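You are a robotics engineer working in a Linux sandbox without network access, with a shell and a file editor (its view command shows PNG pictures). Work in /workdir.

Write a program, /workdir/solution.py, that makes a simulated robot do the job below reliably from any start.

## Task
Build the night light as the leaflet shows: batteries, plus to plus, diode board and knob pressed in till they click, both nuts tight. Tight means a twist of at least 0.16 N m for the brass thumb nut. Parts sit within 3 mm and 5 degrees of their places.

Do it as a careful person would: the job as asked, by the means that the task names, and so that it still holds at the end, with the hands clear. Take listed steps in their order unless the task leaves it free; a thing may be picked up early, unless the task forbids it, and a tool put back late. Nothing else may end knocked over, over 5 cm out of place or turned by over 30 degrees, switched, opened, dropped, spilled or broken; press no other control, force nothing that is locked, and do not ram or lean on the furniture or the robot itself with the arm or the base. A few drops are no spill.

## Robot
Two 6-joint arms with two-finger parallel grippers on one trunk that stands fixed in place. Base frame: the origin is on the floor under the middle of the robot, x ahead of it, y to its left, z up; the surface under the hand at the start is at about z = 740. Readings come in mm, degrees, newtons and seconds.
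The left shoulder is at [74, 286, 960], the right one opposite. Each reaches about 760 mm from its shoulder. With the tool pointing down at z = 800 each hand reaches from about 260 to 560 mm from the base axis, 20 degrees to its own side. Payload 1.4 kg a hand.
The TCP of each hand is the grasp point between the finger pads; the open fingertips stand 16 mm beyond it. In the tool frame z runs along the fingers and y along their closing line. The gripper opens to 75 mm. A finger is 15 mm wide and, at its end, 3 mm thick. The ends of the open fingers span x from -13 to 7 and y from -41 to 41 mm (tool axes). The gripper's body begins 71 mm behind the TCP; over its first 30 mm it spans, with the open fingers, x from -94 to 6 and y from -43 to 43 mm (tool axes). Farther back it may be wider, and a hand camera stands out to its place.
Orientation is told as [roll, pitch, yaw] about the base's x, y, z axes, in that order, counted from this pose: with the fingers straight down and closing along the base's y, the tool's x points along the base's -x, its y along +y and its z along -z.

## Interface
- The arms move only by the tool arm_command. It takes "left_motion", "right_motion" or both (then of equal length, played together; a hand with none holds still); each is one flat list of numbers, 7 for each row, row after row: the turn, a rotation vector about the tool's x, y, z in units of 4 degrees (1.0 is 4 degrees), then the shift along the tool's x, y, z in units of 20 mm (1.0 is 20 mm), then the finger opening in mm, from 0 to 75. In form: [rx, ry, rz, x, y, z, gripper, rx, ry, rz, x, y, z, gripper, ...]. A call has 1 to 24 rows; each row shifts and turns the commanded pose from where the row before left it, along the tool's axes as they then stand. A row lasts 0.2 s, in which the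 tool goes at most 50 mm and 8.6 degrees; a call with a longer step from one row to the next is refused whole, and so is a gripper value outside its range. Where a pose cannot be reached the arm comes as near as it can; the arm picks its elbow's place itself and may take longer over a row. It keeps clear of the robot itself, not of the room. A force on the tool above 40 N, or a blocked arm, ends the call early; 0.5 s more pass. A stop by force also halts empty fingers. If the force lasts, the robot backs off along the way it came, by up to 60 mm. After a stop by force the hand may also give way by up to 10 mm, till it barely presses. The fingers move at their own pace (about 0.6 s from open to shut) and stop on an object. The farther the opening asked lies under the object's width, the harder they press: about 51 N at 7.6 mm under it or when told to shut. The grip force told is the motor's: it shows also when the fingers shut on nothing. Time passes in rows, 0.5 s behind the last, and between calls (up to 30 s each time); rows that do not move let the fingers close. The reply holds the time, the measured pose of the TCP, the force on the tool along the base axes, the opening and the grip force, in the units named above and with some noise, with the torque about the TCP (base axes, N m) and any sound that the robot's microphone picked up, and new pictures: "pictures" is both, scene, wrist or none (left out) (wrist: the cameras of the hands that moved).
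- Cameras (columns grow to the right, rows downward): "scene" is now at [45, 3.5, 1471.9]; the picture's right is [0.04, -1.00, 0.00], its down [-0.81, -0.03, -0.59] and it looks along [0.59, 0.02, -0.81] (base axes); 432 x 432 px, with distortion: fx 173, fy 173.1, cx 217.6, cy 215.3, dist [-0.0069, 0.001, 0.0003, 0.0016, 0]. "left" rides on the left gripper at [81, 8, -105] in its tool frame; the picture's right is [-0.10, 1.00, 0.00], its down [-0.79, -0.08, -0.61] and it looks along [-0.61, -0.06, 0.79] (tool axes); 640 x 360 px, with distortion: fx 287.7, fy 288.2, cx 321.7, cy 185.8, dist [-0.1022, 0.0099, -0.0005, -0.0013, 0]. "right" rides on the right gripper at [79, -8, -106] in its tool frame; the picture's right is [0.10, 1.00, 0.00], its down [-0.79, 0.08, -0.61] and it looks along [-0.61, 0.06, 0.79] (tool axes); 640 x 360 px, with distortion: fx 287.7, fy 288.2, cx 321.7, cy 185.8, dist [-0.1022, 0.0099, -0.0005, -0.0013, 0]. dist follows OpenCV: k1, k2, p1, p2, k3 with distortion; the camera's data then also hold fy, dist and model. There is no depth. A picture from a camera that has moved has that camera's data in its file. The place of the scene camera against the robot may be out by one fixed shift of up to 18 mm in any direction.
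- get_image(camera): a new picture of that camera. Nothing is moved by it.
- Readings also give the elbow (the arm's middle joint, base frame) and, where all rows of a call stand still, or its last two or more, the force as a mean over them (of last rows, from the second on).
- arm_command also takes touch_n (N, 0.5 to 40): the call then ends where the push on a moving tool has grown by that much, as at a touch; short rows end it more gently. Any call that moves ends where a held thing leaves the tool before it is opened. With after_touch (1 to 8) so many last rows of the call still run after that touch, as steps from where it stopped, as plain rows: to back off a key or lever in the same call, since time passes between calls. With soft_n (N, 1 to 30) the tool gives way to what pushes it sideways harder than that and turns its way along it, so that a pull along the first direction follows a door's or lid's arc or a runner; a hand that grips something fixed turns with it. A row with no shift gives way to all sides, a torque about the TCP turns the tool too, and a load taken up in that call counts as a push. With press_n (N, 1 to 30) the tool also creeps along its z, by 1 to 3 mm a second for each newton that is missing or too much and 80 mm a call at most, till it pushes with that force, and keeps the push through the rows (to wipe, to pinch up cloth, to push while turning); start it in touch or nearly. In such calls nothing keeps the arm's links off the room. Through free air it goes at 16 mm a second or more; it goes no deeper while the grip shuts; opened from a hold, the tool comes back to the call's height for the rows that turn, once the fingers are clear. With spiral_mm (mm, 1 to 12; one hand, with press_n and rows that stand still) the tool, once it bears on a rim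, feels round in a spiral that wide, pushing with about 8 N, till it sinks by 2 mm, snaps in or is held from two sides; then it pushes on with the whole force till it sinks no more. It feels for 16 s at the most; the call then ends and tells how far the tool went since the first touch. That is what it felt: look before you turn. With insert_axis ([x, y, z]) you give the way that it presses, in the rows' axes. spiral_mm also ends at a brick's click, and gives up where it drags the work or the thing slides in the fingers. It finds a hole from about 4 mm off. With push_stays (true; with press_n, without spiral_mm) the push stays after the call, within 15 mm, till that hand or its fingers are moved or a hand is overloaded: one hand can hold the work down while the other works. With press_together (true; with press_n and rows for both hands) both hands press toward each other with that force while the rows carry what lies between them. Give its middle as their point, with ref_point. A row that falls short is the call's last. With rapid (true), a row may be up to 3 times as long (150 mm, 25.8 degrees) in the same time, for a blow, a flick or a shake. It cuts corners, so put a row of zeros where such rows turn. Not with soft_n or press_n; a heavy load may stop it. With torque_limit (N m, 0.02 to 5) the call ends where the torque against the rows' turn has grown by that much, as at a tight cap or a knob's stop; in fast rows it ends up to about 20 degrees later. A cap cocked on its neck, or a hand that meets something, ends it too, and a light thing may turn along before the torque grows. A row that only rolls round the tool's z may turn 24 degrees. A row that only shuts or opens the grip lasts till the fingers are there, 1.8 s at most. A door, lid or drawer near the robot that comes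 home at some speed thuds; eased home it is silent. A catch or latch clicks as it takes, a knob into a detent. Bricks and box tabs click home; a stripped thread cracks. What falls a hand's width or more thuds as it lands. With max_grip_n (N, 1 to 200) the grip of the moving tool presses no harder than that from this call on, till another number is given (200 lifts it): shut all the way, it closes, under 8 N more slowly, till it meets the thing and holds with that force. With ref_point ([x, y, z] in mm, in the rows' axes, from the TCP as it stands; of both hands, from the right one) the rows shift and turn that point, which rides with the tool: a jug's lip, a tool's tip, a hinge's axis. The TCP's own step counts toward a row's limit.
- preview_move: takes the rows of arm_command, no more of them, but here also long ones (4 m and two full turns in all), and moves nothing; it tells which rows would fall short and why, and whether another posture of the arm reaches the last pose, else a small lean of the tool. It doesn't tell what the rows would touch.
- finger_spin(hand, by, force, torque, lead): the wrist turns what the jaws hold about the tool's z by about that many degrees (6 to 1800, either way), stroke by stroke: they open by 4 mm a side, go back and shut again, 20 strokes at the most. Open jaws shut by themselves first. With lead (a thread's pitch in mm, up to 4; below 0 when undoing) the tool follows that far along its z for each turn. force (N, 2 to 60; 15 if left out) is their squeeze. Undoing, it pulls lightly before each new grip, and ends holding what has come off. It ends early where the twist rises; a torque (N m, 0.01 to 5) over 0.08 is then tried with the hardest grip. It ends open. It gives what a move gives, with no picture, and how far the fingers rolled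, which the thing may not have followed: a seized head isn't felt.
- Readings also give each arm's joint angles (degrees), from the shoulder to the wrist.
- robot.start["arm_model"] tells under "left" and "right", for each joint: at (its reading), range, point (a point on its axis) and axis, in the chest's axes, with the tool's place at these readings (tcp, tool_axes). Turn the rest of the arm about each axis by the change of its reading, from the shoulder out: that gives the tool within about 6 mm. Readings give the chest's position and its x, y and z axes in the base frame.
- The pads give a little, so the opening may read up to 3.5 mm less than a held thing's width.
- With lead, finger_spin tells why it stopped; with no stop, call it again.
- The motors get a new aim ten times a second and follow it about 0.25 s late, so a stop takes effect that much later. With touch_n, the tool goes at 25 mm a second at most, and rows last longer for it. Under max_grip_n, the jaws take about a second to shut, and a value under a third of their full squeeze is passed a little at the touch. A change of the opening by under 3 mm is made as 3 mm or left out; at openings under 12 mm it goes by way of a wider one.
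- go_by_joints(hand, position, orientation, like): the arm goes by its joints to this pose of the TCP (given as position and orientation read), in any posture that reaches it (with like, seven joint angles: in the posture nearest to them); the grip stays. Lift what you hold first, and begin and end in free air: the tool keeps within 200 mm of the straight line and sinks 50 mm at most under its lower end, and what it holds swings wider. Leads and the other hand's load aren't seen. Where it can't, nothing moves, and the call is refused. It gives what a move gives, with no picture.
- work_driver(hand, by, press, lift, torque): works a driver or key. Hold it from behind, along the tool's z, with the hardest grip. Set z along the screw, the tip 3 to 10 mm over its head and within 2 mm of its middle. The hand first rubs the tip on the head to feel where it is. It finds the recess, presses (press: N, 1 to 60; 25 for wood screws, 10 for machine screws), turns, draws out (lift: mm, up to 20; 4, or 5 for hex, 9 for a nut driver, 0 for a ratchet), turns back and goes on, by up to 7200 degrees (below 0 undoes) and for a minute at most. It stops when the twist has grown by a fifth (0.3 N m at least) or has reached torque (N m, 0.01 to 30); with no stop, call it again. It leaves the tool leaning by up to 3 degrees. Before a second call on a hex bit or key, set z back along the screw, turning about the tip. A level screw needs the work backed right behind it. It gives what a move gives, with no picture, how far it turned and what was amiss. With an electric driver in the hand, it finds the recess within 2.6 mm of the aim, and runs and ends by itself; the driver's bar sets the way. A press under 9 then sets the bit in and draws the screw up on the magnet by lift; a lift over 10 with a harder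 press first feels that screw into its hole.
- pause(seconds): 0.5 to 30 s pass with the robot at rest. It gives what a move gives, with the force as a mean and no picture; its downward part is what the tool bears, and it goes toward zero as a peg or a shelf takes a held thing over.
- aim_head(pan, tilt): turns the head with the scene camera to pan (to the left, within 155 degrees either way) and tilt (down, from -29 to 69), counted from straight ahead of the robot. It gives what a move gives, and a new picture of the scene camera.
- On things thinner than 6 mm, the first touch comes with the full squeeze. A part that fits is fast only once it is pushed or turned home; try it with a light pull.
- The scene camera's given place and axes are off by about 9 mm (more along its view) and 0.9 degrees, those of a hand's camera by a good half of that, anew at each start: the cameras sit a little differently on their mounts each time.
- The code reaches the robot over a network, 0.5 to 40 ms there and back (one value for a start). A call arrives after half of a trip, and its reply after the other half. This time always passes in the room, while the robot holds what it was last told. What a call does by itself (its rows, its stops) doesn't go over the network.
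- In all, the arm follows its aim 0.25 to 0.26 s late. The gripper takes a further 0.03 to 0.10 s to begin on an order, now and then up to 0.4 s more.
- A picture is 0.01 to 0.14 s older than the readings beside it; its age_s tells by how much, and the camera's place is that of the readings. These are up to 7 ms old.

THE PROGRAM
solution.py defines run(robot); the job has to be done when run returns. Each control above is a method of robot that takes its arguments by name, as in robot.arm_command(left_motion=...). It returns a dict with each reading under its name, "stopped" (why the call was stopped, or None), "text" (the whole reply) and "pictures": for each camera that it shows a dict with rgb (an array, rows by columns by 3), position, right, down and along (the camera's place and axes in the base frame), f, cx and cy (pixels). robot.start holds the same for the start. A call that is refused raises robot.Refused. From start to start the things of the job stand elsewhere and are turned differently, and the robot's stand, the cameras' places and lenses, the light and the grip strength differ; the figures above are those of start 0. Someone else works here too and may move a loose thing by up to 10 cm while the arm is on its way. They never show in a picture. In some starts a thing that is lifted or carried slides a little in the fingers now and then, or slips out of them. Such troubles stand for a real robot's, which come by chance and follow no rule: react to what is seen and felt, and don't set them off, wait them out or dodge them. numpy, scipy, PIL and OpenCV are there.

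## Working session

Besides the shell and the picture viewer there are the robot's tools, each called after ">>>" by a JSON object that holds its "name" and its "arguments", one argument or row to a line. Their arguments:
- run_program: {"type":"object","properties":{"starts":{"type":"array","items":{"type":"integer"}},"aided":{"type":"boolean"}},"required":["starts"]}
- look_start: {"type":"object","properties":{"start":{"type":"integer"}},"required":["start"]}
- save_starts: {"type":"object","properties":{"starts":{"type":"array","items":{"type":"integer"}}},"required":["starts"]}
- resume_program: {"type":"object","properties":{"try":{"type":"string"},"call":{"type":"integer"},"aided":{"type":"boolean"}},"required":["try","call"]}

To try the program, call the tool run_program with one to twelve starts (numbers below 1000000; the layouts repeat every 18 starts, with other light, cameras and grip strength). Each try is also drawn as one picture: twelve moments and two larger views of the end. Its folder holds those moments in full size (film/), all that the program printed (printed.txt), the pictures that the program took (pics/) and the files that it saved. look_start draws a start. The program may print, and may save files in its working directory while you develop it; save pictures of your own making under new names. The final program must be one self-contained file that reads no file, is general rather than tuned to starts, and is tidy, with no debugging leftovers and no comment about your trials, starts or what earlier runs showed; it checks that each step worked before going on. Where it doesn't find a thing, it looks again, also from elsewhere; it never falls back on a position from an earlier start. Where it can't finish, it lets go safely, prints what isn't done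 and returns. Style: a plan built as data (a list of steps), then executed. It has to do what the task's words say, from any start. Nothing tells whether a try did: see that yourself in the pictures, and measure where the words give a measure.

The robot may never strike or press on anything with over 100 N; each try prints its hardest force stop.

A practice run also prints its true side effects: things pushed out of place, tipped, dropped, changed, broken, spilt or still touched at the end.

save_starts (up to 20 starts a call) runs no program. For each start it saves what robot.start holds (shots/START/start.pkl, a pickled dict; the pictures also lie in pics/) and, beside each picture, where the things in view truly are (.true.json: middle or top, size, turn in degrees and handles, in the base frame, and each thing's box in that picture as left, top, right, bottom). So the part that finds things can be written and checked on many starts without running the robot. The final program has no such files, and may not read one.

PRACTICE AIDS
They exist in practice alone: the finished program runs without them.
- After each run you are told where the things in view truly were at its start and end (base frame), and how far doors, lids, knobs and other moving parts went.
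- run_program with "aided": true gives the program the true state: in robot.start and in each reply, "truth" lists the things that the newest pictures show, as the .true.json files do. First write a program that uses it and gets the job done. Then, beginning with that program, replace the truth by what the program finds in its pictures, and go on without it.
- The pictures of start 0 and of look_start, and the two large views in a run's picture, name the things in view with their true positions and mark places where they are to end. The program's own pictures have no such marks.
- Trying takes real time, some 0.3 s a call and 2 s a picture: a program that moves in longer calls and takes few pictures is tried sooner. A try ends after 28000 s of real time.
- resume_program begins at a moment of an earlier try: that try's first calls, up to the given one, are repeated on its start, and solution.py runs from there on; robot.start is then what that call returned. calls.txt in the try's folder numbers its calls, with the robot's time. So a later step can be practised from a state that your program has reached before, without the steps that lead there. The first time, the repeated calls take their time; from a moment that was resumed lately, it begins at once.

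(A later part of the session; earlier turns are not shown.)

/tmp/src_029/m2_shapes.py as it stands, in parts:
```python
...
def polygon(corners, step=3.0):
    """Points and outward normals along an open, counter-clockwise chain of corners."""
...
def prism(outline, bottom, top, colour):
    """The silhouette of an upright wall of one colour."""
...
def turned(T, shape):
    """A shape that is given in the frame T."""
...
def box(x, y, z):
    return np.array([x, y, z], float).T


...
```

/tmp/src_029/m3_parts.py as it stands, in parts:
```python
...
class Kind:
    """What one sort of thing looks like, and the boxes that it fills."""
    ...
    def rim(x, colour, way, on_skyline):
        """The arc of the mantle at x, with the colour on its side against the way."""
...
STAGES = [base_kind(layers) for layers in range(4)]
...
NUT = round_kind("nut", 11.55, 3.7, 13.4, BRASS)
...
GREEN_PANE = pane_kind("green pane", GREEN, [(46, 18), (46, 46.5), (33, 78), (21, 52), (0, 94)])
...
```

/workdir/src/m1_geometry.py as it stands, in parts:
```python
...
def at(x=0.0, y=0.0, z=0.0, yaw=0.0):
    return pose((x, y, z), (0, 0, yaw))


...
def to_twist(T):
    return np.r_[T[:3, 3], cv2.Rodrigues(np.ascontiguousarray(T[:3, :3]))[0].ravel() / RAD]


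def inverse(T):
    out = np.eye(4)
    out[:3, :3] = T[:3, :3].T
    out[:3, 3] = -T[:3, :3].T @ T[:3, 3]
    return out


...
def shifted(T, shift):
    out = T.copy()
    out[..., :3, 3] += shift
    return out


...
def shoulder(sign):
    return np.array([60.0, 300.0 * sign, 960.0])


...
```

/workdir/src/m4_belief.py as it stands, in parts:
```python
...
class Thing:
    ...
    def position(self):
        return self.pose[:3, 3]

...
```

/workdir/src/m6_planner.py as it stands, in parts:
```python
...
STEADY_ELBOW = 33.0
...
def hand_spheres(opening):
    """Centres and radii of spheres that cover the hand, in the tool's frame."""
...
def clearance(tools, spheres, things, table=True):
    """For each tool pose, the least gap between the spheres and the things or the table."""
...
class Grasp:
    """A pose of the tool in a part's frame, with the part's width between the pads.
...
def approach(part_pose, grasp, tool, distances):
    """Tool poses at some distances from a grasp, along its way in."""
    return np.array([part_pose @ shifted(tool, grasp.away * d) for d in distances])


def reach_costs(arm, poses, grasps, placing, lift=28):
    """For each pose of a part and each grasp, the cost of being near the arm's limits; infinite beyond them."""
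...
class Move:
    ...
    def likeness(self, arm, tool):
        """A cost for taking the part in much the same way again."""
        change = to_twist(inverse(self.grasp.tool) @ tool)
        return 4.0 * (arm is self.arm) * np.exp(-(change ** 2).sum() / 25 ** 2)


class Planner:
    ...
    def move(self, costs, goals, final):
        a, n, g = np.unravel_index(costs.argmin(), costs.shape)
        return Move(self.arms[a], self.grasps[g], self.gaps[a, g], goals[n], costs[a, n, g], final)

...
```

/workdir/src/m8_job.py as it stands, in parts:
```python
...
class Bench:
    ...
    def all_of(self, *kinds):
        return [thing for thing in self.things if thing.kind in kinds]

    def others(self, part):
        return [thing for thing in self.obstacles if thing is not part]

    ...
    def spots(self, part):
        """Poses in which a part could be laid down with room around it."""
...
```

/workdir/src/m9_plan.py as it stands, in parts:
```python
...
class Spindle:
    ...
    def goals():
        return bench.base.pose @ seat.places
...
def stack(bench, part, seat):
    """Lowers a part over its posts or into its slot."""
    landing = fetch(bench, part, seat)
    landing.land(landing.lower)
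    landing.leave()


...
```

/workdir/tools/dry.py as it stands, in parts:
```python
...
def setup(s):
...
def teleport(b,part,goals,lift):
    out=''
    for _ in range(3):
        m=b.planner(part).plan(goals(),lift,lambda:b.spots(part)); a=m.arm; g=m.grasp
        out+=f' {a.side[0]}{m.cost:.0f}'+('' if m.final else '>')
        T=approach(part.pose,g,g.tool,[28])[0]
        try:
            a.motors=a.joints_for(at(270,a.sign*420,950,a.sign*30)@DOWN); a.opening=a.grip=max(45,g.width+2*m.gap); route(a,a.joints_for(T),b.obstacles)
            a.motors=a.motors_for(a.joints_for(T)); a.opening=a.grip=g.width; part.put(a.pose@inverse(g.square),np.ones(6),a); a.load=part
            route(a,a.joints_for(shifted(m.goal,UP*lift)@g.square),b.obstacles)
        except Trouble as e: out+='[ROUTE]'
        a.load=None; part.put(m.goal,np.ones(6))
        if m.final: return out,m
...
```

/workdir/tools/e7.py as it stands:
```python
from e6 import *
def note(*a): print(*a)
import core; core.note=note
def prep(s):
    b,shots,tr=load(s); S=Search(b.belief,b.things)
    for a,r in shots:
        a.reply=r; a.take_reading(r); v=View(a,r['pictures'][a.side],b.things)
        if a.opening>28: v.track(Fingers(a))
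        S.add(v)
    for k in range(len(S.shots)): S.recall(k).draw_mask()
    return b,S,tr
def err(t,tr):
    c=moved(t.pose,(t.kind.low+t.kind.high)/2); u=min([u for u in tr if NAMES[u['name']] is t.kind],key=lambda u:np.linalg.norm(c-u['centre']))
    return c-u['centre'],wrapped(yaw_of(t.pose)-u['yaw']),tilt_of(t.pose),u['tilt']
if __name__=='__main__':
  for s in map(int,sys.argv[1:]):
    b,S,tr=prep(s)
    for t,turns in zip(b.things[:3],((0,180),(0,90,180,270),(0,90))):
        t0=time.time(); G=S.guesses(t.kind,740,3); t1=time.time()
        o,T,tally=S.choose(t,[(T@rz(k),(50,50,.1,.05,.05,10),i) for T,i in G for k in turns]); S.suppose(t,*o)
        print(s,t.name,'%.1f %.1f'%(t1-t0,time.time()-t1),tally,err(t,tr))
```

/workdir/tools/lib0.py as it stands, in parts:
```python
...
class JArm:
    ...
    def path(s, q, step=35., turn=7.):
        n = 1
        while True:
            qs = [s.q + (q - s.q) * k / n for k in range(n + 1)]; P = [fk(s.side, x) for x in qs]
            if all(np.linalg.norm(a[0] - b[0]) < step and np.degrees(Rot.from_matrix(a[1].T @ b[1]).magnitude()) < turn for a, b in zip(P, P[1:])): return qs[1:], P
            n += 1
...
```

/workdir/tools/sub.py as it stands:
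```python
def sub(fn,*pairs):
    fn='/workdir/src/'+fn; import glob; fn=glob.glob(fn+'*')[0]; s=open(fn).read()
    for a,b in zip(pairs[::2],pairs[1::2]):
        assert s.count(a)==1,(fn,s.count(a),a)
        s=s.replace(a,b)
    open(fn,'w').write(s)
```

View /workdir/view/a.png

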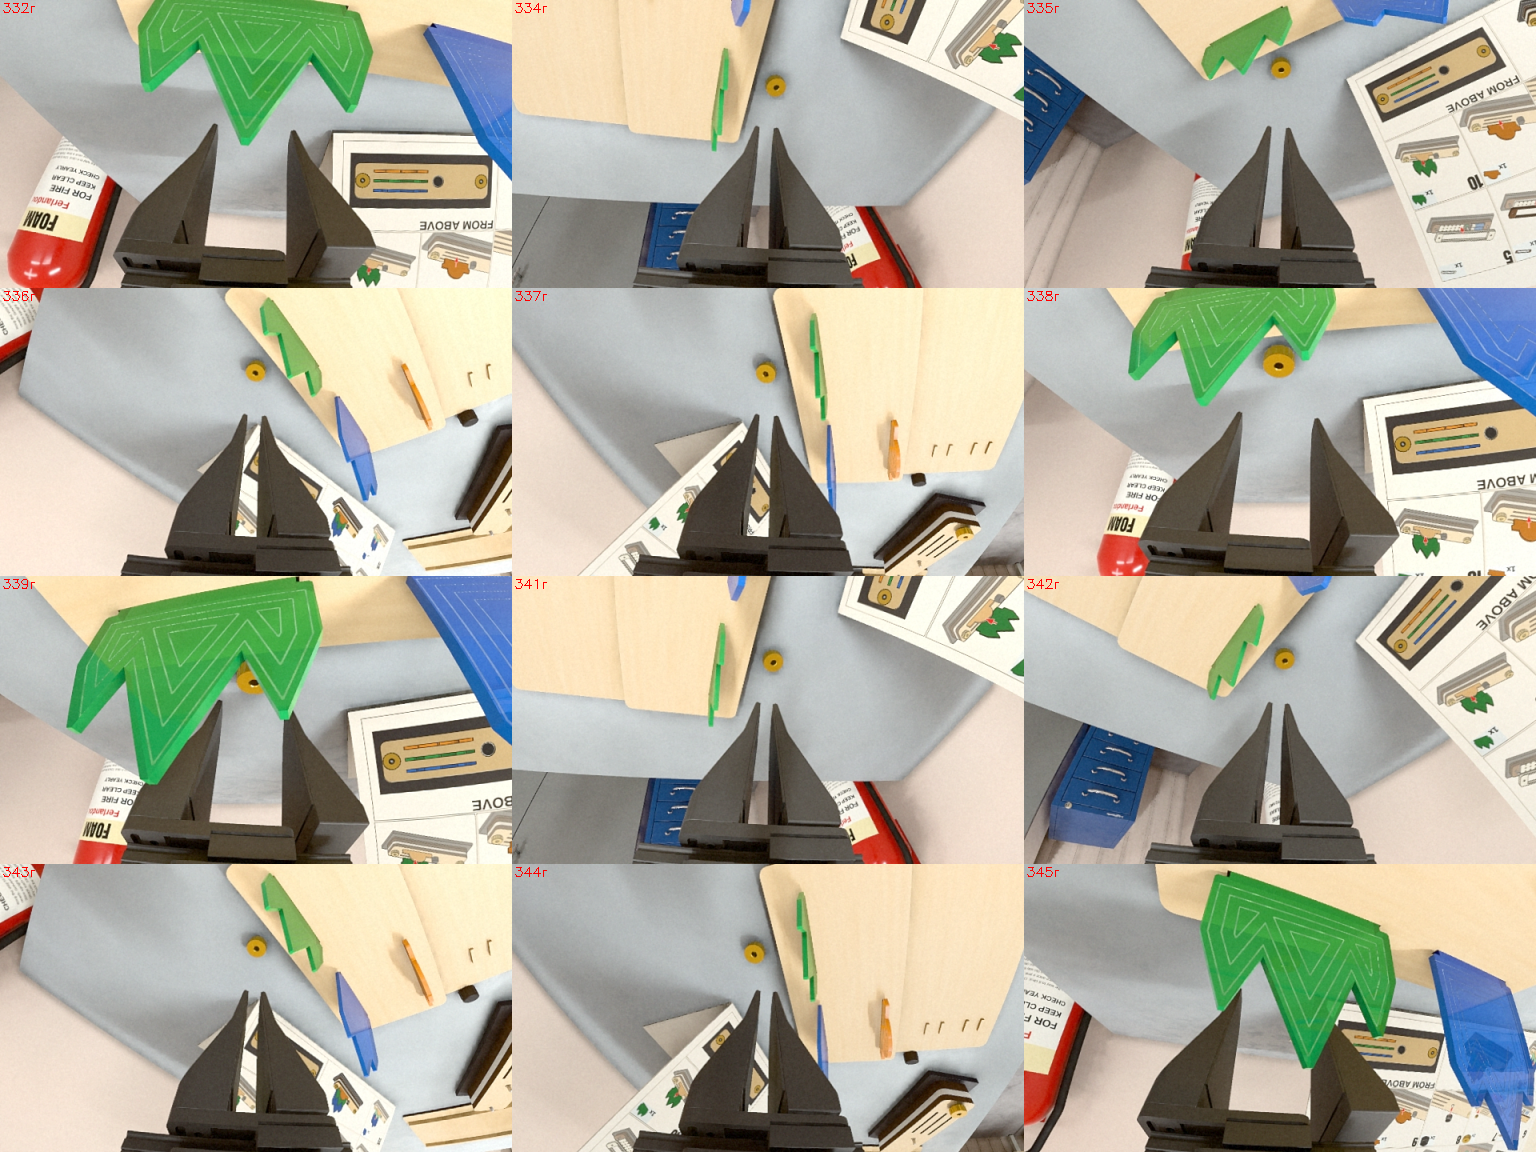

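```bash
cd /workdir; cat > /tmp/p4.py <<'E'
import sys,re; sys.path.insert(0,'/workdir/tools')
from sub import sub
sub('m3','''    height = half_outline[-1][1]
    shapes = [turned(upright, prism(polygon(corners), -2, 2, colour))]
    flank = half_outline[1][1]
    return Kind(name, shapes, [box((-39, 39), (-2, 2), (0, 18)), box((-46, 46), (-2, 2), (18, flank)),
                               box((-33, 33), (-2, 2), (flank, height - 18)), box((-14, 14), (-2, 2), (height - 18, height))])
''','''    rim = polygon(half_outline, 1)[0]
    levels = np.r_[18, np.linspace(half_outline[1][1], half_outline[-1][1], 7)]
    slabs = [(rim[rim[:, 1] > low + 2, 0].max(), (low, high)) for low, high in itertools.pairwise(levels)]
    return Kind(name, [turned(upright, prism(polygon(corners), -2, 2, colour))],
                [box((-half, half), (-2, 2), zs) for half, zs in [(39, (0, 18)), *slabs]])
''')
E
python3 /tmp/p4.py; cat > tools/h4.py <<'E'
from dry import *
core.note=lambda *a:None
def spheres(o):
    S=hand_spheres(o); return np.r_[S,[(x,y,z,6) for x in (1,-92) for y in np.linspace(-44,44,9) for z in (-56,-78)]]
rng=np.random.default_rng(0)
for s in map(int,sys.argv[1:]):
    b=setup(s); a=b.arms[1]
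    for part in b.all_of(NUT):
        if part.position[0]<b.all_of(GREEN_PANE)[0].position[0]: continue
        part.local=at(*part.position); O=b.others(part); sp=spheres(23.5+7)
        def ev(p):
            g=Grasp((0,0,4+abs(p[2])*.25),p[0],p[1],23.5,lean=p[2],slanted=True)
            if not np.isfinite(reach_costs(a,part.pose,[g],False)[0,0]): return -99,''
            T=approach(part.pose,g,g.tool,(1,14,28)); gaps={t.name:clearance(T,sp,[t],False).min() for t in O if t.name in('green pane','blue pane','pane board','nut','leaflet')}; gaps['table']=clearance(T,sp,[]).min()
            k=min(gaps,key=gaps.get); return gaps[k],k
        print(s,(part.position-b.all_of(GREEN_PANE)[0].position).round(0),'r %.0f'%np.linalg.norm((part.position-shoulder(-1))[:2]),end=' ')
        for ml in (0,12,25):
            P=np.c_[rng.uniform(-180,180,1500),rng.uniform(-55,55,1500),rng.uniform(-ml,ml,1500)]; V=np.array([ev(p)[0] for p in P]); best=(-99,)
            for i in V.argsort()[-3:]:
                p,v=P[i],V[i]
                for k in range(150):
                    q=p+rng.normal(size=3)*(6,3,3)*(1-k/170); q[2]=np.clip(q[2],-ml,ml); w=ev(q)[0]
                    if w>v: p,v=q,w
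                if v>best[0]: best=v,p
            print('| %.1f'%best[0],best[1].round(0),ev(best[1])[1],end=' ')
        print(flush=True)
E
export OMP_NUM_THREADS=1; (python3 tools/h4.py 0 2 6 8 > /tmp/a.txt & python3 tools/h4.py 9 12 13 15 > /tmp/b.txt; wait); cat /tmp/a.txt /tmp/b.txt | sed 's/  */ /g'
```

```text
0 [66. 15. -6.] r 605 | 5.4 [ 6. -29. 0.] table | 5.4 [ 6. -28. 0.] table | 5.4 [ 13. -28. -0.] table 
2 [66. 28. -6.] r 454 | 5.4 [ 19. -29. 0.] table | 5.4 [ 8. -27. 0.] table | 5.4 [-80. -27. -0.] table 
6 [ 67. -64. -6.] r 617 | 5.4 [ 4. -29. 0.] table | 5.4 [-19. -30. -0.] table | 5.4 [ 2. -29. -0.] table 
6 [59. 23. -6.] r 598 | 5.4 [ 12. -27. 0.] table | 5.4 [ 15. -26. 0.] table | 4.9 [ -1. -25. 11.] table 
8 [66. 9. -6.] r 454 | 5.4 [ 78. -29. 0.] table | 5.4 [ 83. -28. 0.] table | 5.4 [-80. -28. -0.] table 
9 [65. 10. -6.] r 555 | 5.4 [ 14. -28. 0.] table | 5.4 [ -5. -27. -0.] table | 5.4 [ 15. -28. -0.] table 
12 [ 48. -58. -6.] r 486 | 2.6 [ -1. -19. 0.] pane board | 4.4 [ 1. -21. 12.] pane board | 4.6 [ 1. -22. 18.] table 
13 [49. -2. -6.] r 597 | -1.1 [-11. -24. 0.] pane board | 1.9 [ 1. -23. -8.] green pane | 3.1 [ -4. -23. -17.] pane board 
15 [ 66. -51. -6.] r 564 | 5.4 [-25. -29. 0.] table | 5.4 [-26. -31. -0.] table | 5.4 [ 51. -30. -0.] table 
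```

```bash
cd /workdir; cat > /tmp/p5.py <<'E'
import sys,re; sys.path.insert(0,'/workdir/tools')
from sub import sub
sub('m1','import contextlib\n','import contextlib\nimport functools\n')
sub('m6','''    spheres += [(-44, 0, z, 32)''','''    spheres += [(x, y, z, 8) for x in (-90, -1) for y in np.linspace(-42, 42, 7) for z in (-58, -76)]
    spheres += [(-44, 0, z, 32)''',
'''def grasps_for(kind):
    """All the ways in which a kind of part may be taken."""
''','''@functools.cache
def grasps_for(kind, fine=False):
    """The ways in which a kind of part may be taken; for round parts in tight corners there are finer steps."""
''',
'''        return [Grasp((x, 0, -3.5), yaw, tilt, 14, abs(x) / 20, exact=abs(x) < 18)
                for x in (0, -13, 13, -20, 20) for yaw in sides for tilt in tilts]
''','''        return ([Grasp((x, 0, -3.5), yaw, tilt, 14, abs(x) / 20, exact=abs(x) < 18)
                 for x in (0, -13, 13, -20, 20) for yaw in sides for tilt in tilts]
                + [Grasp((0, 0, -4), yaw, tilt, 50, 1, exact=False) for yaw in (-90, 90) for tilt in tilts])
''',
'''        return [Grasp((0, 0, height), yaw, tilt, width, exact=abs(tilt) <= steepest, slanted=abs(tilt) > 20)
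                for yaw in range(0, 360, 15) for tilt in tilts + (-48, 48)]
''','''        ways = (range(0, 360, 6), range(-42, 43, 3), (0, -9, 9, -18, 18)) if fine else (range(0, 360, 15), tilts, (0,))
        return [Grasp((0, 0, height + abs(lean) / 4), yaw, tilt, width, 0, lean, abs(tilt) <= steepest and not lean, abs(tilt) > 15)
                for yaw, tilt, lean in itertools.product(*ways)]
''',
'''def approach(part_pose, grasp, tool, distances):
    """Tool poses at some distances from a grasp, along its way in."""
    return np.array([part_pose @ shifted(tool, grasp.away * d) for d in distances])
''','''def approach(grasps, distance, placing=False):
    """For each grasp, the tool's pose in the part's frame at a distance along its way in."""
    tools = np.array([grasp.square if placing else grasp.tool for grasp in grasps])
    return shifted(tools, distance * np.array([grasp.away for grasp in grasps]))
''',
'''    tools = np.array([grasp.square if placing else grasp.tool for grasp in grasps])
    above = tools.copy()
    above[:, :3, 3] += [grasp.away * lift for grasp in grasps]
    poses = np.reshape(poses, (-1, 1, 4, 4))
    low = arm.room(poses @ tools, 50, STEADY_ELBOW) if placing else arm.room(poses @ tools)
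    room = np.minimum(low, arm.room(poses @ above))
''','''    low, high = (np.reshape(poses, (-1, 1, 4, 4)) @ approach(grasps, distance, placing) for distance in (0, lift))
    room = np.minimum(arm.room(low, 50, STEADY_ELBOW) if placing else arm.room(low), arm.room(high))
''',
'''def crowding(part_pose, grasp, tool, gap, things):
    """The cost of the open hand being near other things on its way to a grasp; infinite if it hits them."""
    tools = approach(part_pose, grasp, tool, (2.5, 14, 28))
    spare = clearance(tools, hand_spheres(min(grasp.width + 2 * gap, 75)), things).min()
    return np.inf if spare < -3 else max(3 - spare, 0) + 6 * max(0.5 - spare, 0)
''','''def crowding(part_pose, grasps, placing, gap, things):
    """For each grasp, the cost of the open hand being near things on its way in; infinite if it hits them."""
    tools = part_pose @ np.stack([approach(grasps, distance, placing) for distance in (2.5, 14, 28)], 1)
    openings, spare = np.minimum([grasp.width + 2 * gap for grasp in grasps], 75), np.zeros(len(grasps))
    for opening in set(openings):
        spare[openings == opening] = clearance(tools[openings == opening], hand_spheres(opening), things).reshape(-1, 3).min(1)
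    return np.where(spare < -3, np.inf, np.maximum(3 - spare, 0) + 6 * np.maximum(0.5 - spare, 0))
''',
'''        self.grasps = grasps_for(part.kind)
        self.own = np.array([grasp.cost for grasp in self.grasps])
        self.gaps = np.zeros((len(arms), len(self.grasps)))
        self.taking = np.array([reach_costs(arm, part.pose, self.grasps, False)[0] for arm in arms]) + self.own
        around = things if part.kind in STAGES else self.others
        for a, g in np.argwhere(np.isfinite(self.taking)):
            cost, self.gaps[a, g] = min((crowding(part.pose, self.grasps[g], self.grasps[g].tool, gap, around) + extra, gap)
                                        for gap, extra in ((8, 0), (5, 1), (3.2, 3)))
            self.taking[a, g] += cost + sum(failure.likeness(arms[a], self.grasps[g].tool) for failure in failures)
''','''        self.around, self.failures = things if part.kind in STAGES else self.others, failures
        self.rate(grasps_for(part.kind))
        if part.kind.spins == 2 and self.taking.min() > 6:
            self.rate(grasps_for(part.kind, fine=True))
            self.rate(grasps_for(part.kind) + [self.grasps[g] for g in self.taking.min(0).argsort()[:40]])

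    def rate(self, grasps):
        """Works out the costs by arm and grasp of taking the part, and how wide the fingers open for each grasp."""
        part, self.grasps = self.part, grasps
        self.own, self.gaps = np.array([grasp.cost for grasp in grasps]), np.zeros(len(grasps))
        self.taking = np.array([reach_costs(arm, part.pose, grasps, False)[0] for arm in self.arms]) + self.own
        usable = np.flatnonzero(np.isfinite(self.taking).any(0))
        for chunk in np.array_split(usable, len(usable) // 500 + 1) if len(usable) else []:
            costs = [crowding(part.pose, [grasps[g] for g in chunk], False, gap, self.around) + extra for gap, extra in GAPS]
            self.taking[:, chunk] += np.min(costs, 0)
            self.gaps[chunk] = GAPS[np.argmin(costs, 0), 0]
        for failure in self.failures:
            self.taking[self.arms.index(failure.arm), usable] += [failure.likeness(grasps[g]) for g in usable]
''',
'''    def likeness(self, arm, tool):
        """A cost for taking the part in much the same way again."""
        change = to_twist(inverse(self.grasp.tool) @ tool)
        return 4.0 * (arm is self.arm) * np.exp(-(change ** 2).sum() / 25 ** 2)
''','''    def likeness(self, grasp):
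        """A cost for taking the part in much the same way again."""
        return 4.0 * np.exp(-(to_twist(inverse(self.grasp.tool) @ grasp.tool) ** 2).sum() / 25 ** 2)
''',
'''        for n, g in np.argwhere(np.isfinite(costs).any(0)):
            costs[:, n, g] += crowding(goals[n], self.grasps[g], self.grasps[g].square, 2, self.others)
''','''        for n, goal in enumerate(goals):
            usable = np.flatnonzero(np.isfinite(costs[:, n]).any(0))
            if len(usable):
                costs[:, n, usable] += crowding(goal, [self.grasps[g] for g in usable], True, 2, self.others)
''',
'''self.gaps[a, g], goals[n]''','''self.gaps[g], goals[n]''',
'''crowding(spots[n], move.grasp, move.grasp.square, 5, self.others) < 1''','''crowding(spots[n], [move.grasp], True, 5, self.others)[0] < 1''',
'''STEADY_ELBOW = 33.0
''','''STEADY_ELBOW = 33.0
# How far each finger may stand off a part on the way in, and what a narrow gap costs.
GAPS = np.array([(8, 0), (5, 1), (3.2, 3)])
''')
sub('m8','''return approach(part.pose, grasp, grasp.tool, [distance])[0]''','''return part.pose @ approach([grasp], distance)[0]''',
'''crowding(spots[n], grasp, grasp.square, 5, self.others(part)) < 1''','''crowding(spots[n], [grasp], True, 5, self.others(part))[0] < 1''')
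E
python3 /tmp/p5.py; sed -i 's/T=approach(part.pose,g,g.tool,\[28\])\[0\]/T=part.pose@approach([g],45)[0]; T=T if a.room(T)>3 else part.pose@approach([g],28)[0]/; s/route(a,a.joints_for(T),b.obstacles)$/out+="."; route(a,a.joints_for(T),b.obstacles); out=out[:-1]; T=part.pose@approach([g],26)[0]/' tools/dry.py; export OMP_NUM_THREADS=1; (python3 tools/dry.py 2 6 12 10  > /tmp/a.txt 2>&1 & python3 tools/dry.py 13 14 15 17 > /tmp/b.txt 2>&1; wait); cat /tmp/a.txt /tmp/b.txt
```

```text
2  | BASE(348,50,-60) l0 | bat r11> r2 | bat l10> r2 | dio r7 | wal l20> l2 | whi l1 | top l3 | nut r1/220 | nut r8> l0/220 | kno l20> l0 | ora r0 | gre r0 | blu r2 54s
6  | BASE(363,0,90) l0 | bat r2 | bat r3 | dio r0 | wal l1 | whi l2 | top l1 | nut r12> l0/220 | nut r11> r0/220 | kno r0 | ora r1 | gre r5 | blu r8 54s
12  | BASE(363,125,-120) l0 | bat l2 | bat l2 | dio r1 | wal l1 | whi l1 | top l1 | nut r3/220 | nut r13> l0/220 | kno l1 | ora r1 | gre r1 | blu r2 38s
10  | BASE(364,0,-90) l1 | bat r12> r2 | bat l3 | dio r1 | wal l1 | whi l15> l1 | top l1 | nut r0/220 | nut r8> l0/220 | kno r0 | ora r0 | gre r4 | blu r7 24s
13  | BASE(353,-50,-90) r0 | bat r2 | bat r2 | dio r0 | wal l1 | whi l15> l1 | top l1 | nut r22> r0/220 | nut r0/220 | kno r2 | ora r0 | gre r4 | blu r6 58s
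14  | BASE(395,150,-120) l0 | bat l6 | bat l6 | dio l4 | wal l1 | whi l1[ROUTE] | top l1 | nut r0/220 | nut r9> l0/220 | kno l2 | ora l2 | gre r2 | blu r2 39s
15  | BASE(399,0,-120) l0 | bat r13> r2 | bat r2 | dio r0 | wal l1 | whi l17> l1 | top l1 | nut r0/220 | nut r11> l0/220 | kno r0 | ora r0 | gre r1 | blu r4 57s
17  | BASE(365,-25,120) l0 | bat r14> r2 | bat r10> r2 | dio r0 | wal l1 | whi l1 | top l1 | nut r3/210 | nut r1/220 | kno l0 | ora r0 | gre r0 | blu r0 43s
```

```bash
cd /workdir && ls && ls src tools && wc -l src/* && cat tools/build.sh
```

```text
__pycache__
fits
pics
runs
shots
solution.py
src
start0
tools
view
src:
m1_geometry.py
m2_shapes.py
m3_parts.py
m4_belief.py
m5_arm.py
m6_planner.py
m7_search.py
m8_job.py
m9_plan.py
z_debug.py

tools:
a.py
a1.py
a2.py
a3.py
a4.py
a5.py
a6.py
a7.py
a8.py
a9.py
all.sh
b0.py
b1.py
b2.py
b3.py
b4.py
b5.py
b6.py
b7.py
b8.py
ba.py
build.sh
c0.py
c1.py
c2.py
c3.py
c4.py
c5.py
c6.py
c7.py
c8.py
core.py
d0.py
d1.py
d2.py
dry.py
e0.py
e1.py
e2.py
e3.py
e4.py
e5.py
e6.py
e7.py
e8.py
e9.py
f0.py
f1.py
f2.py
f3.py
f4.py
f5.py
f6.py
f7.py
f8.py
fr.py
g1.py
g2.py
g3.py
g4.py
g5.py
g6.py
g7.py
g8.py
g9.py
h1.py
h2.py
h3.py
h4.py
lay.py
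lg.py
lib0.py
mk.sh
mont.py
mv.py
n.sh
ov.py
pics.py
sm.sh
sub.py
t1.py
t2.py
t3.py
t4.py
t5.py
t6.py
t7.py
t8.py
t9.py
t_common.py
vis0.py
   206 src/m1_geometry.py
   144 src/m2_shapes.py
   136 src/m3_parts.py
   439 src/m4_belief.py
   139 src/m5_arm.py
   298 src/m6_planner.py
   225 src/m7_search.py
   281 src/m8_job.py
   430 src/m9_plan.py
    43 src/z_debug.py
  2341 total
#!/bin/bash
# build.sh dev|final
cd /workdir
if [ "$1" = final ]; then cat src/m[1-9]*.py | grep -v '# dbg$' > solution.py; else cat src/m[1-9]*.py src/z_debug.py > solution.py; fi
python3 -m py_compile solution.py && wc -l solution.py
```

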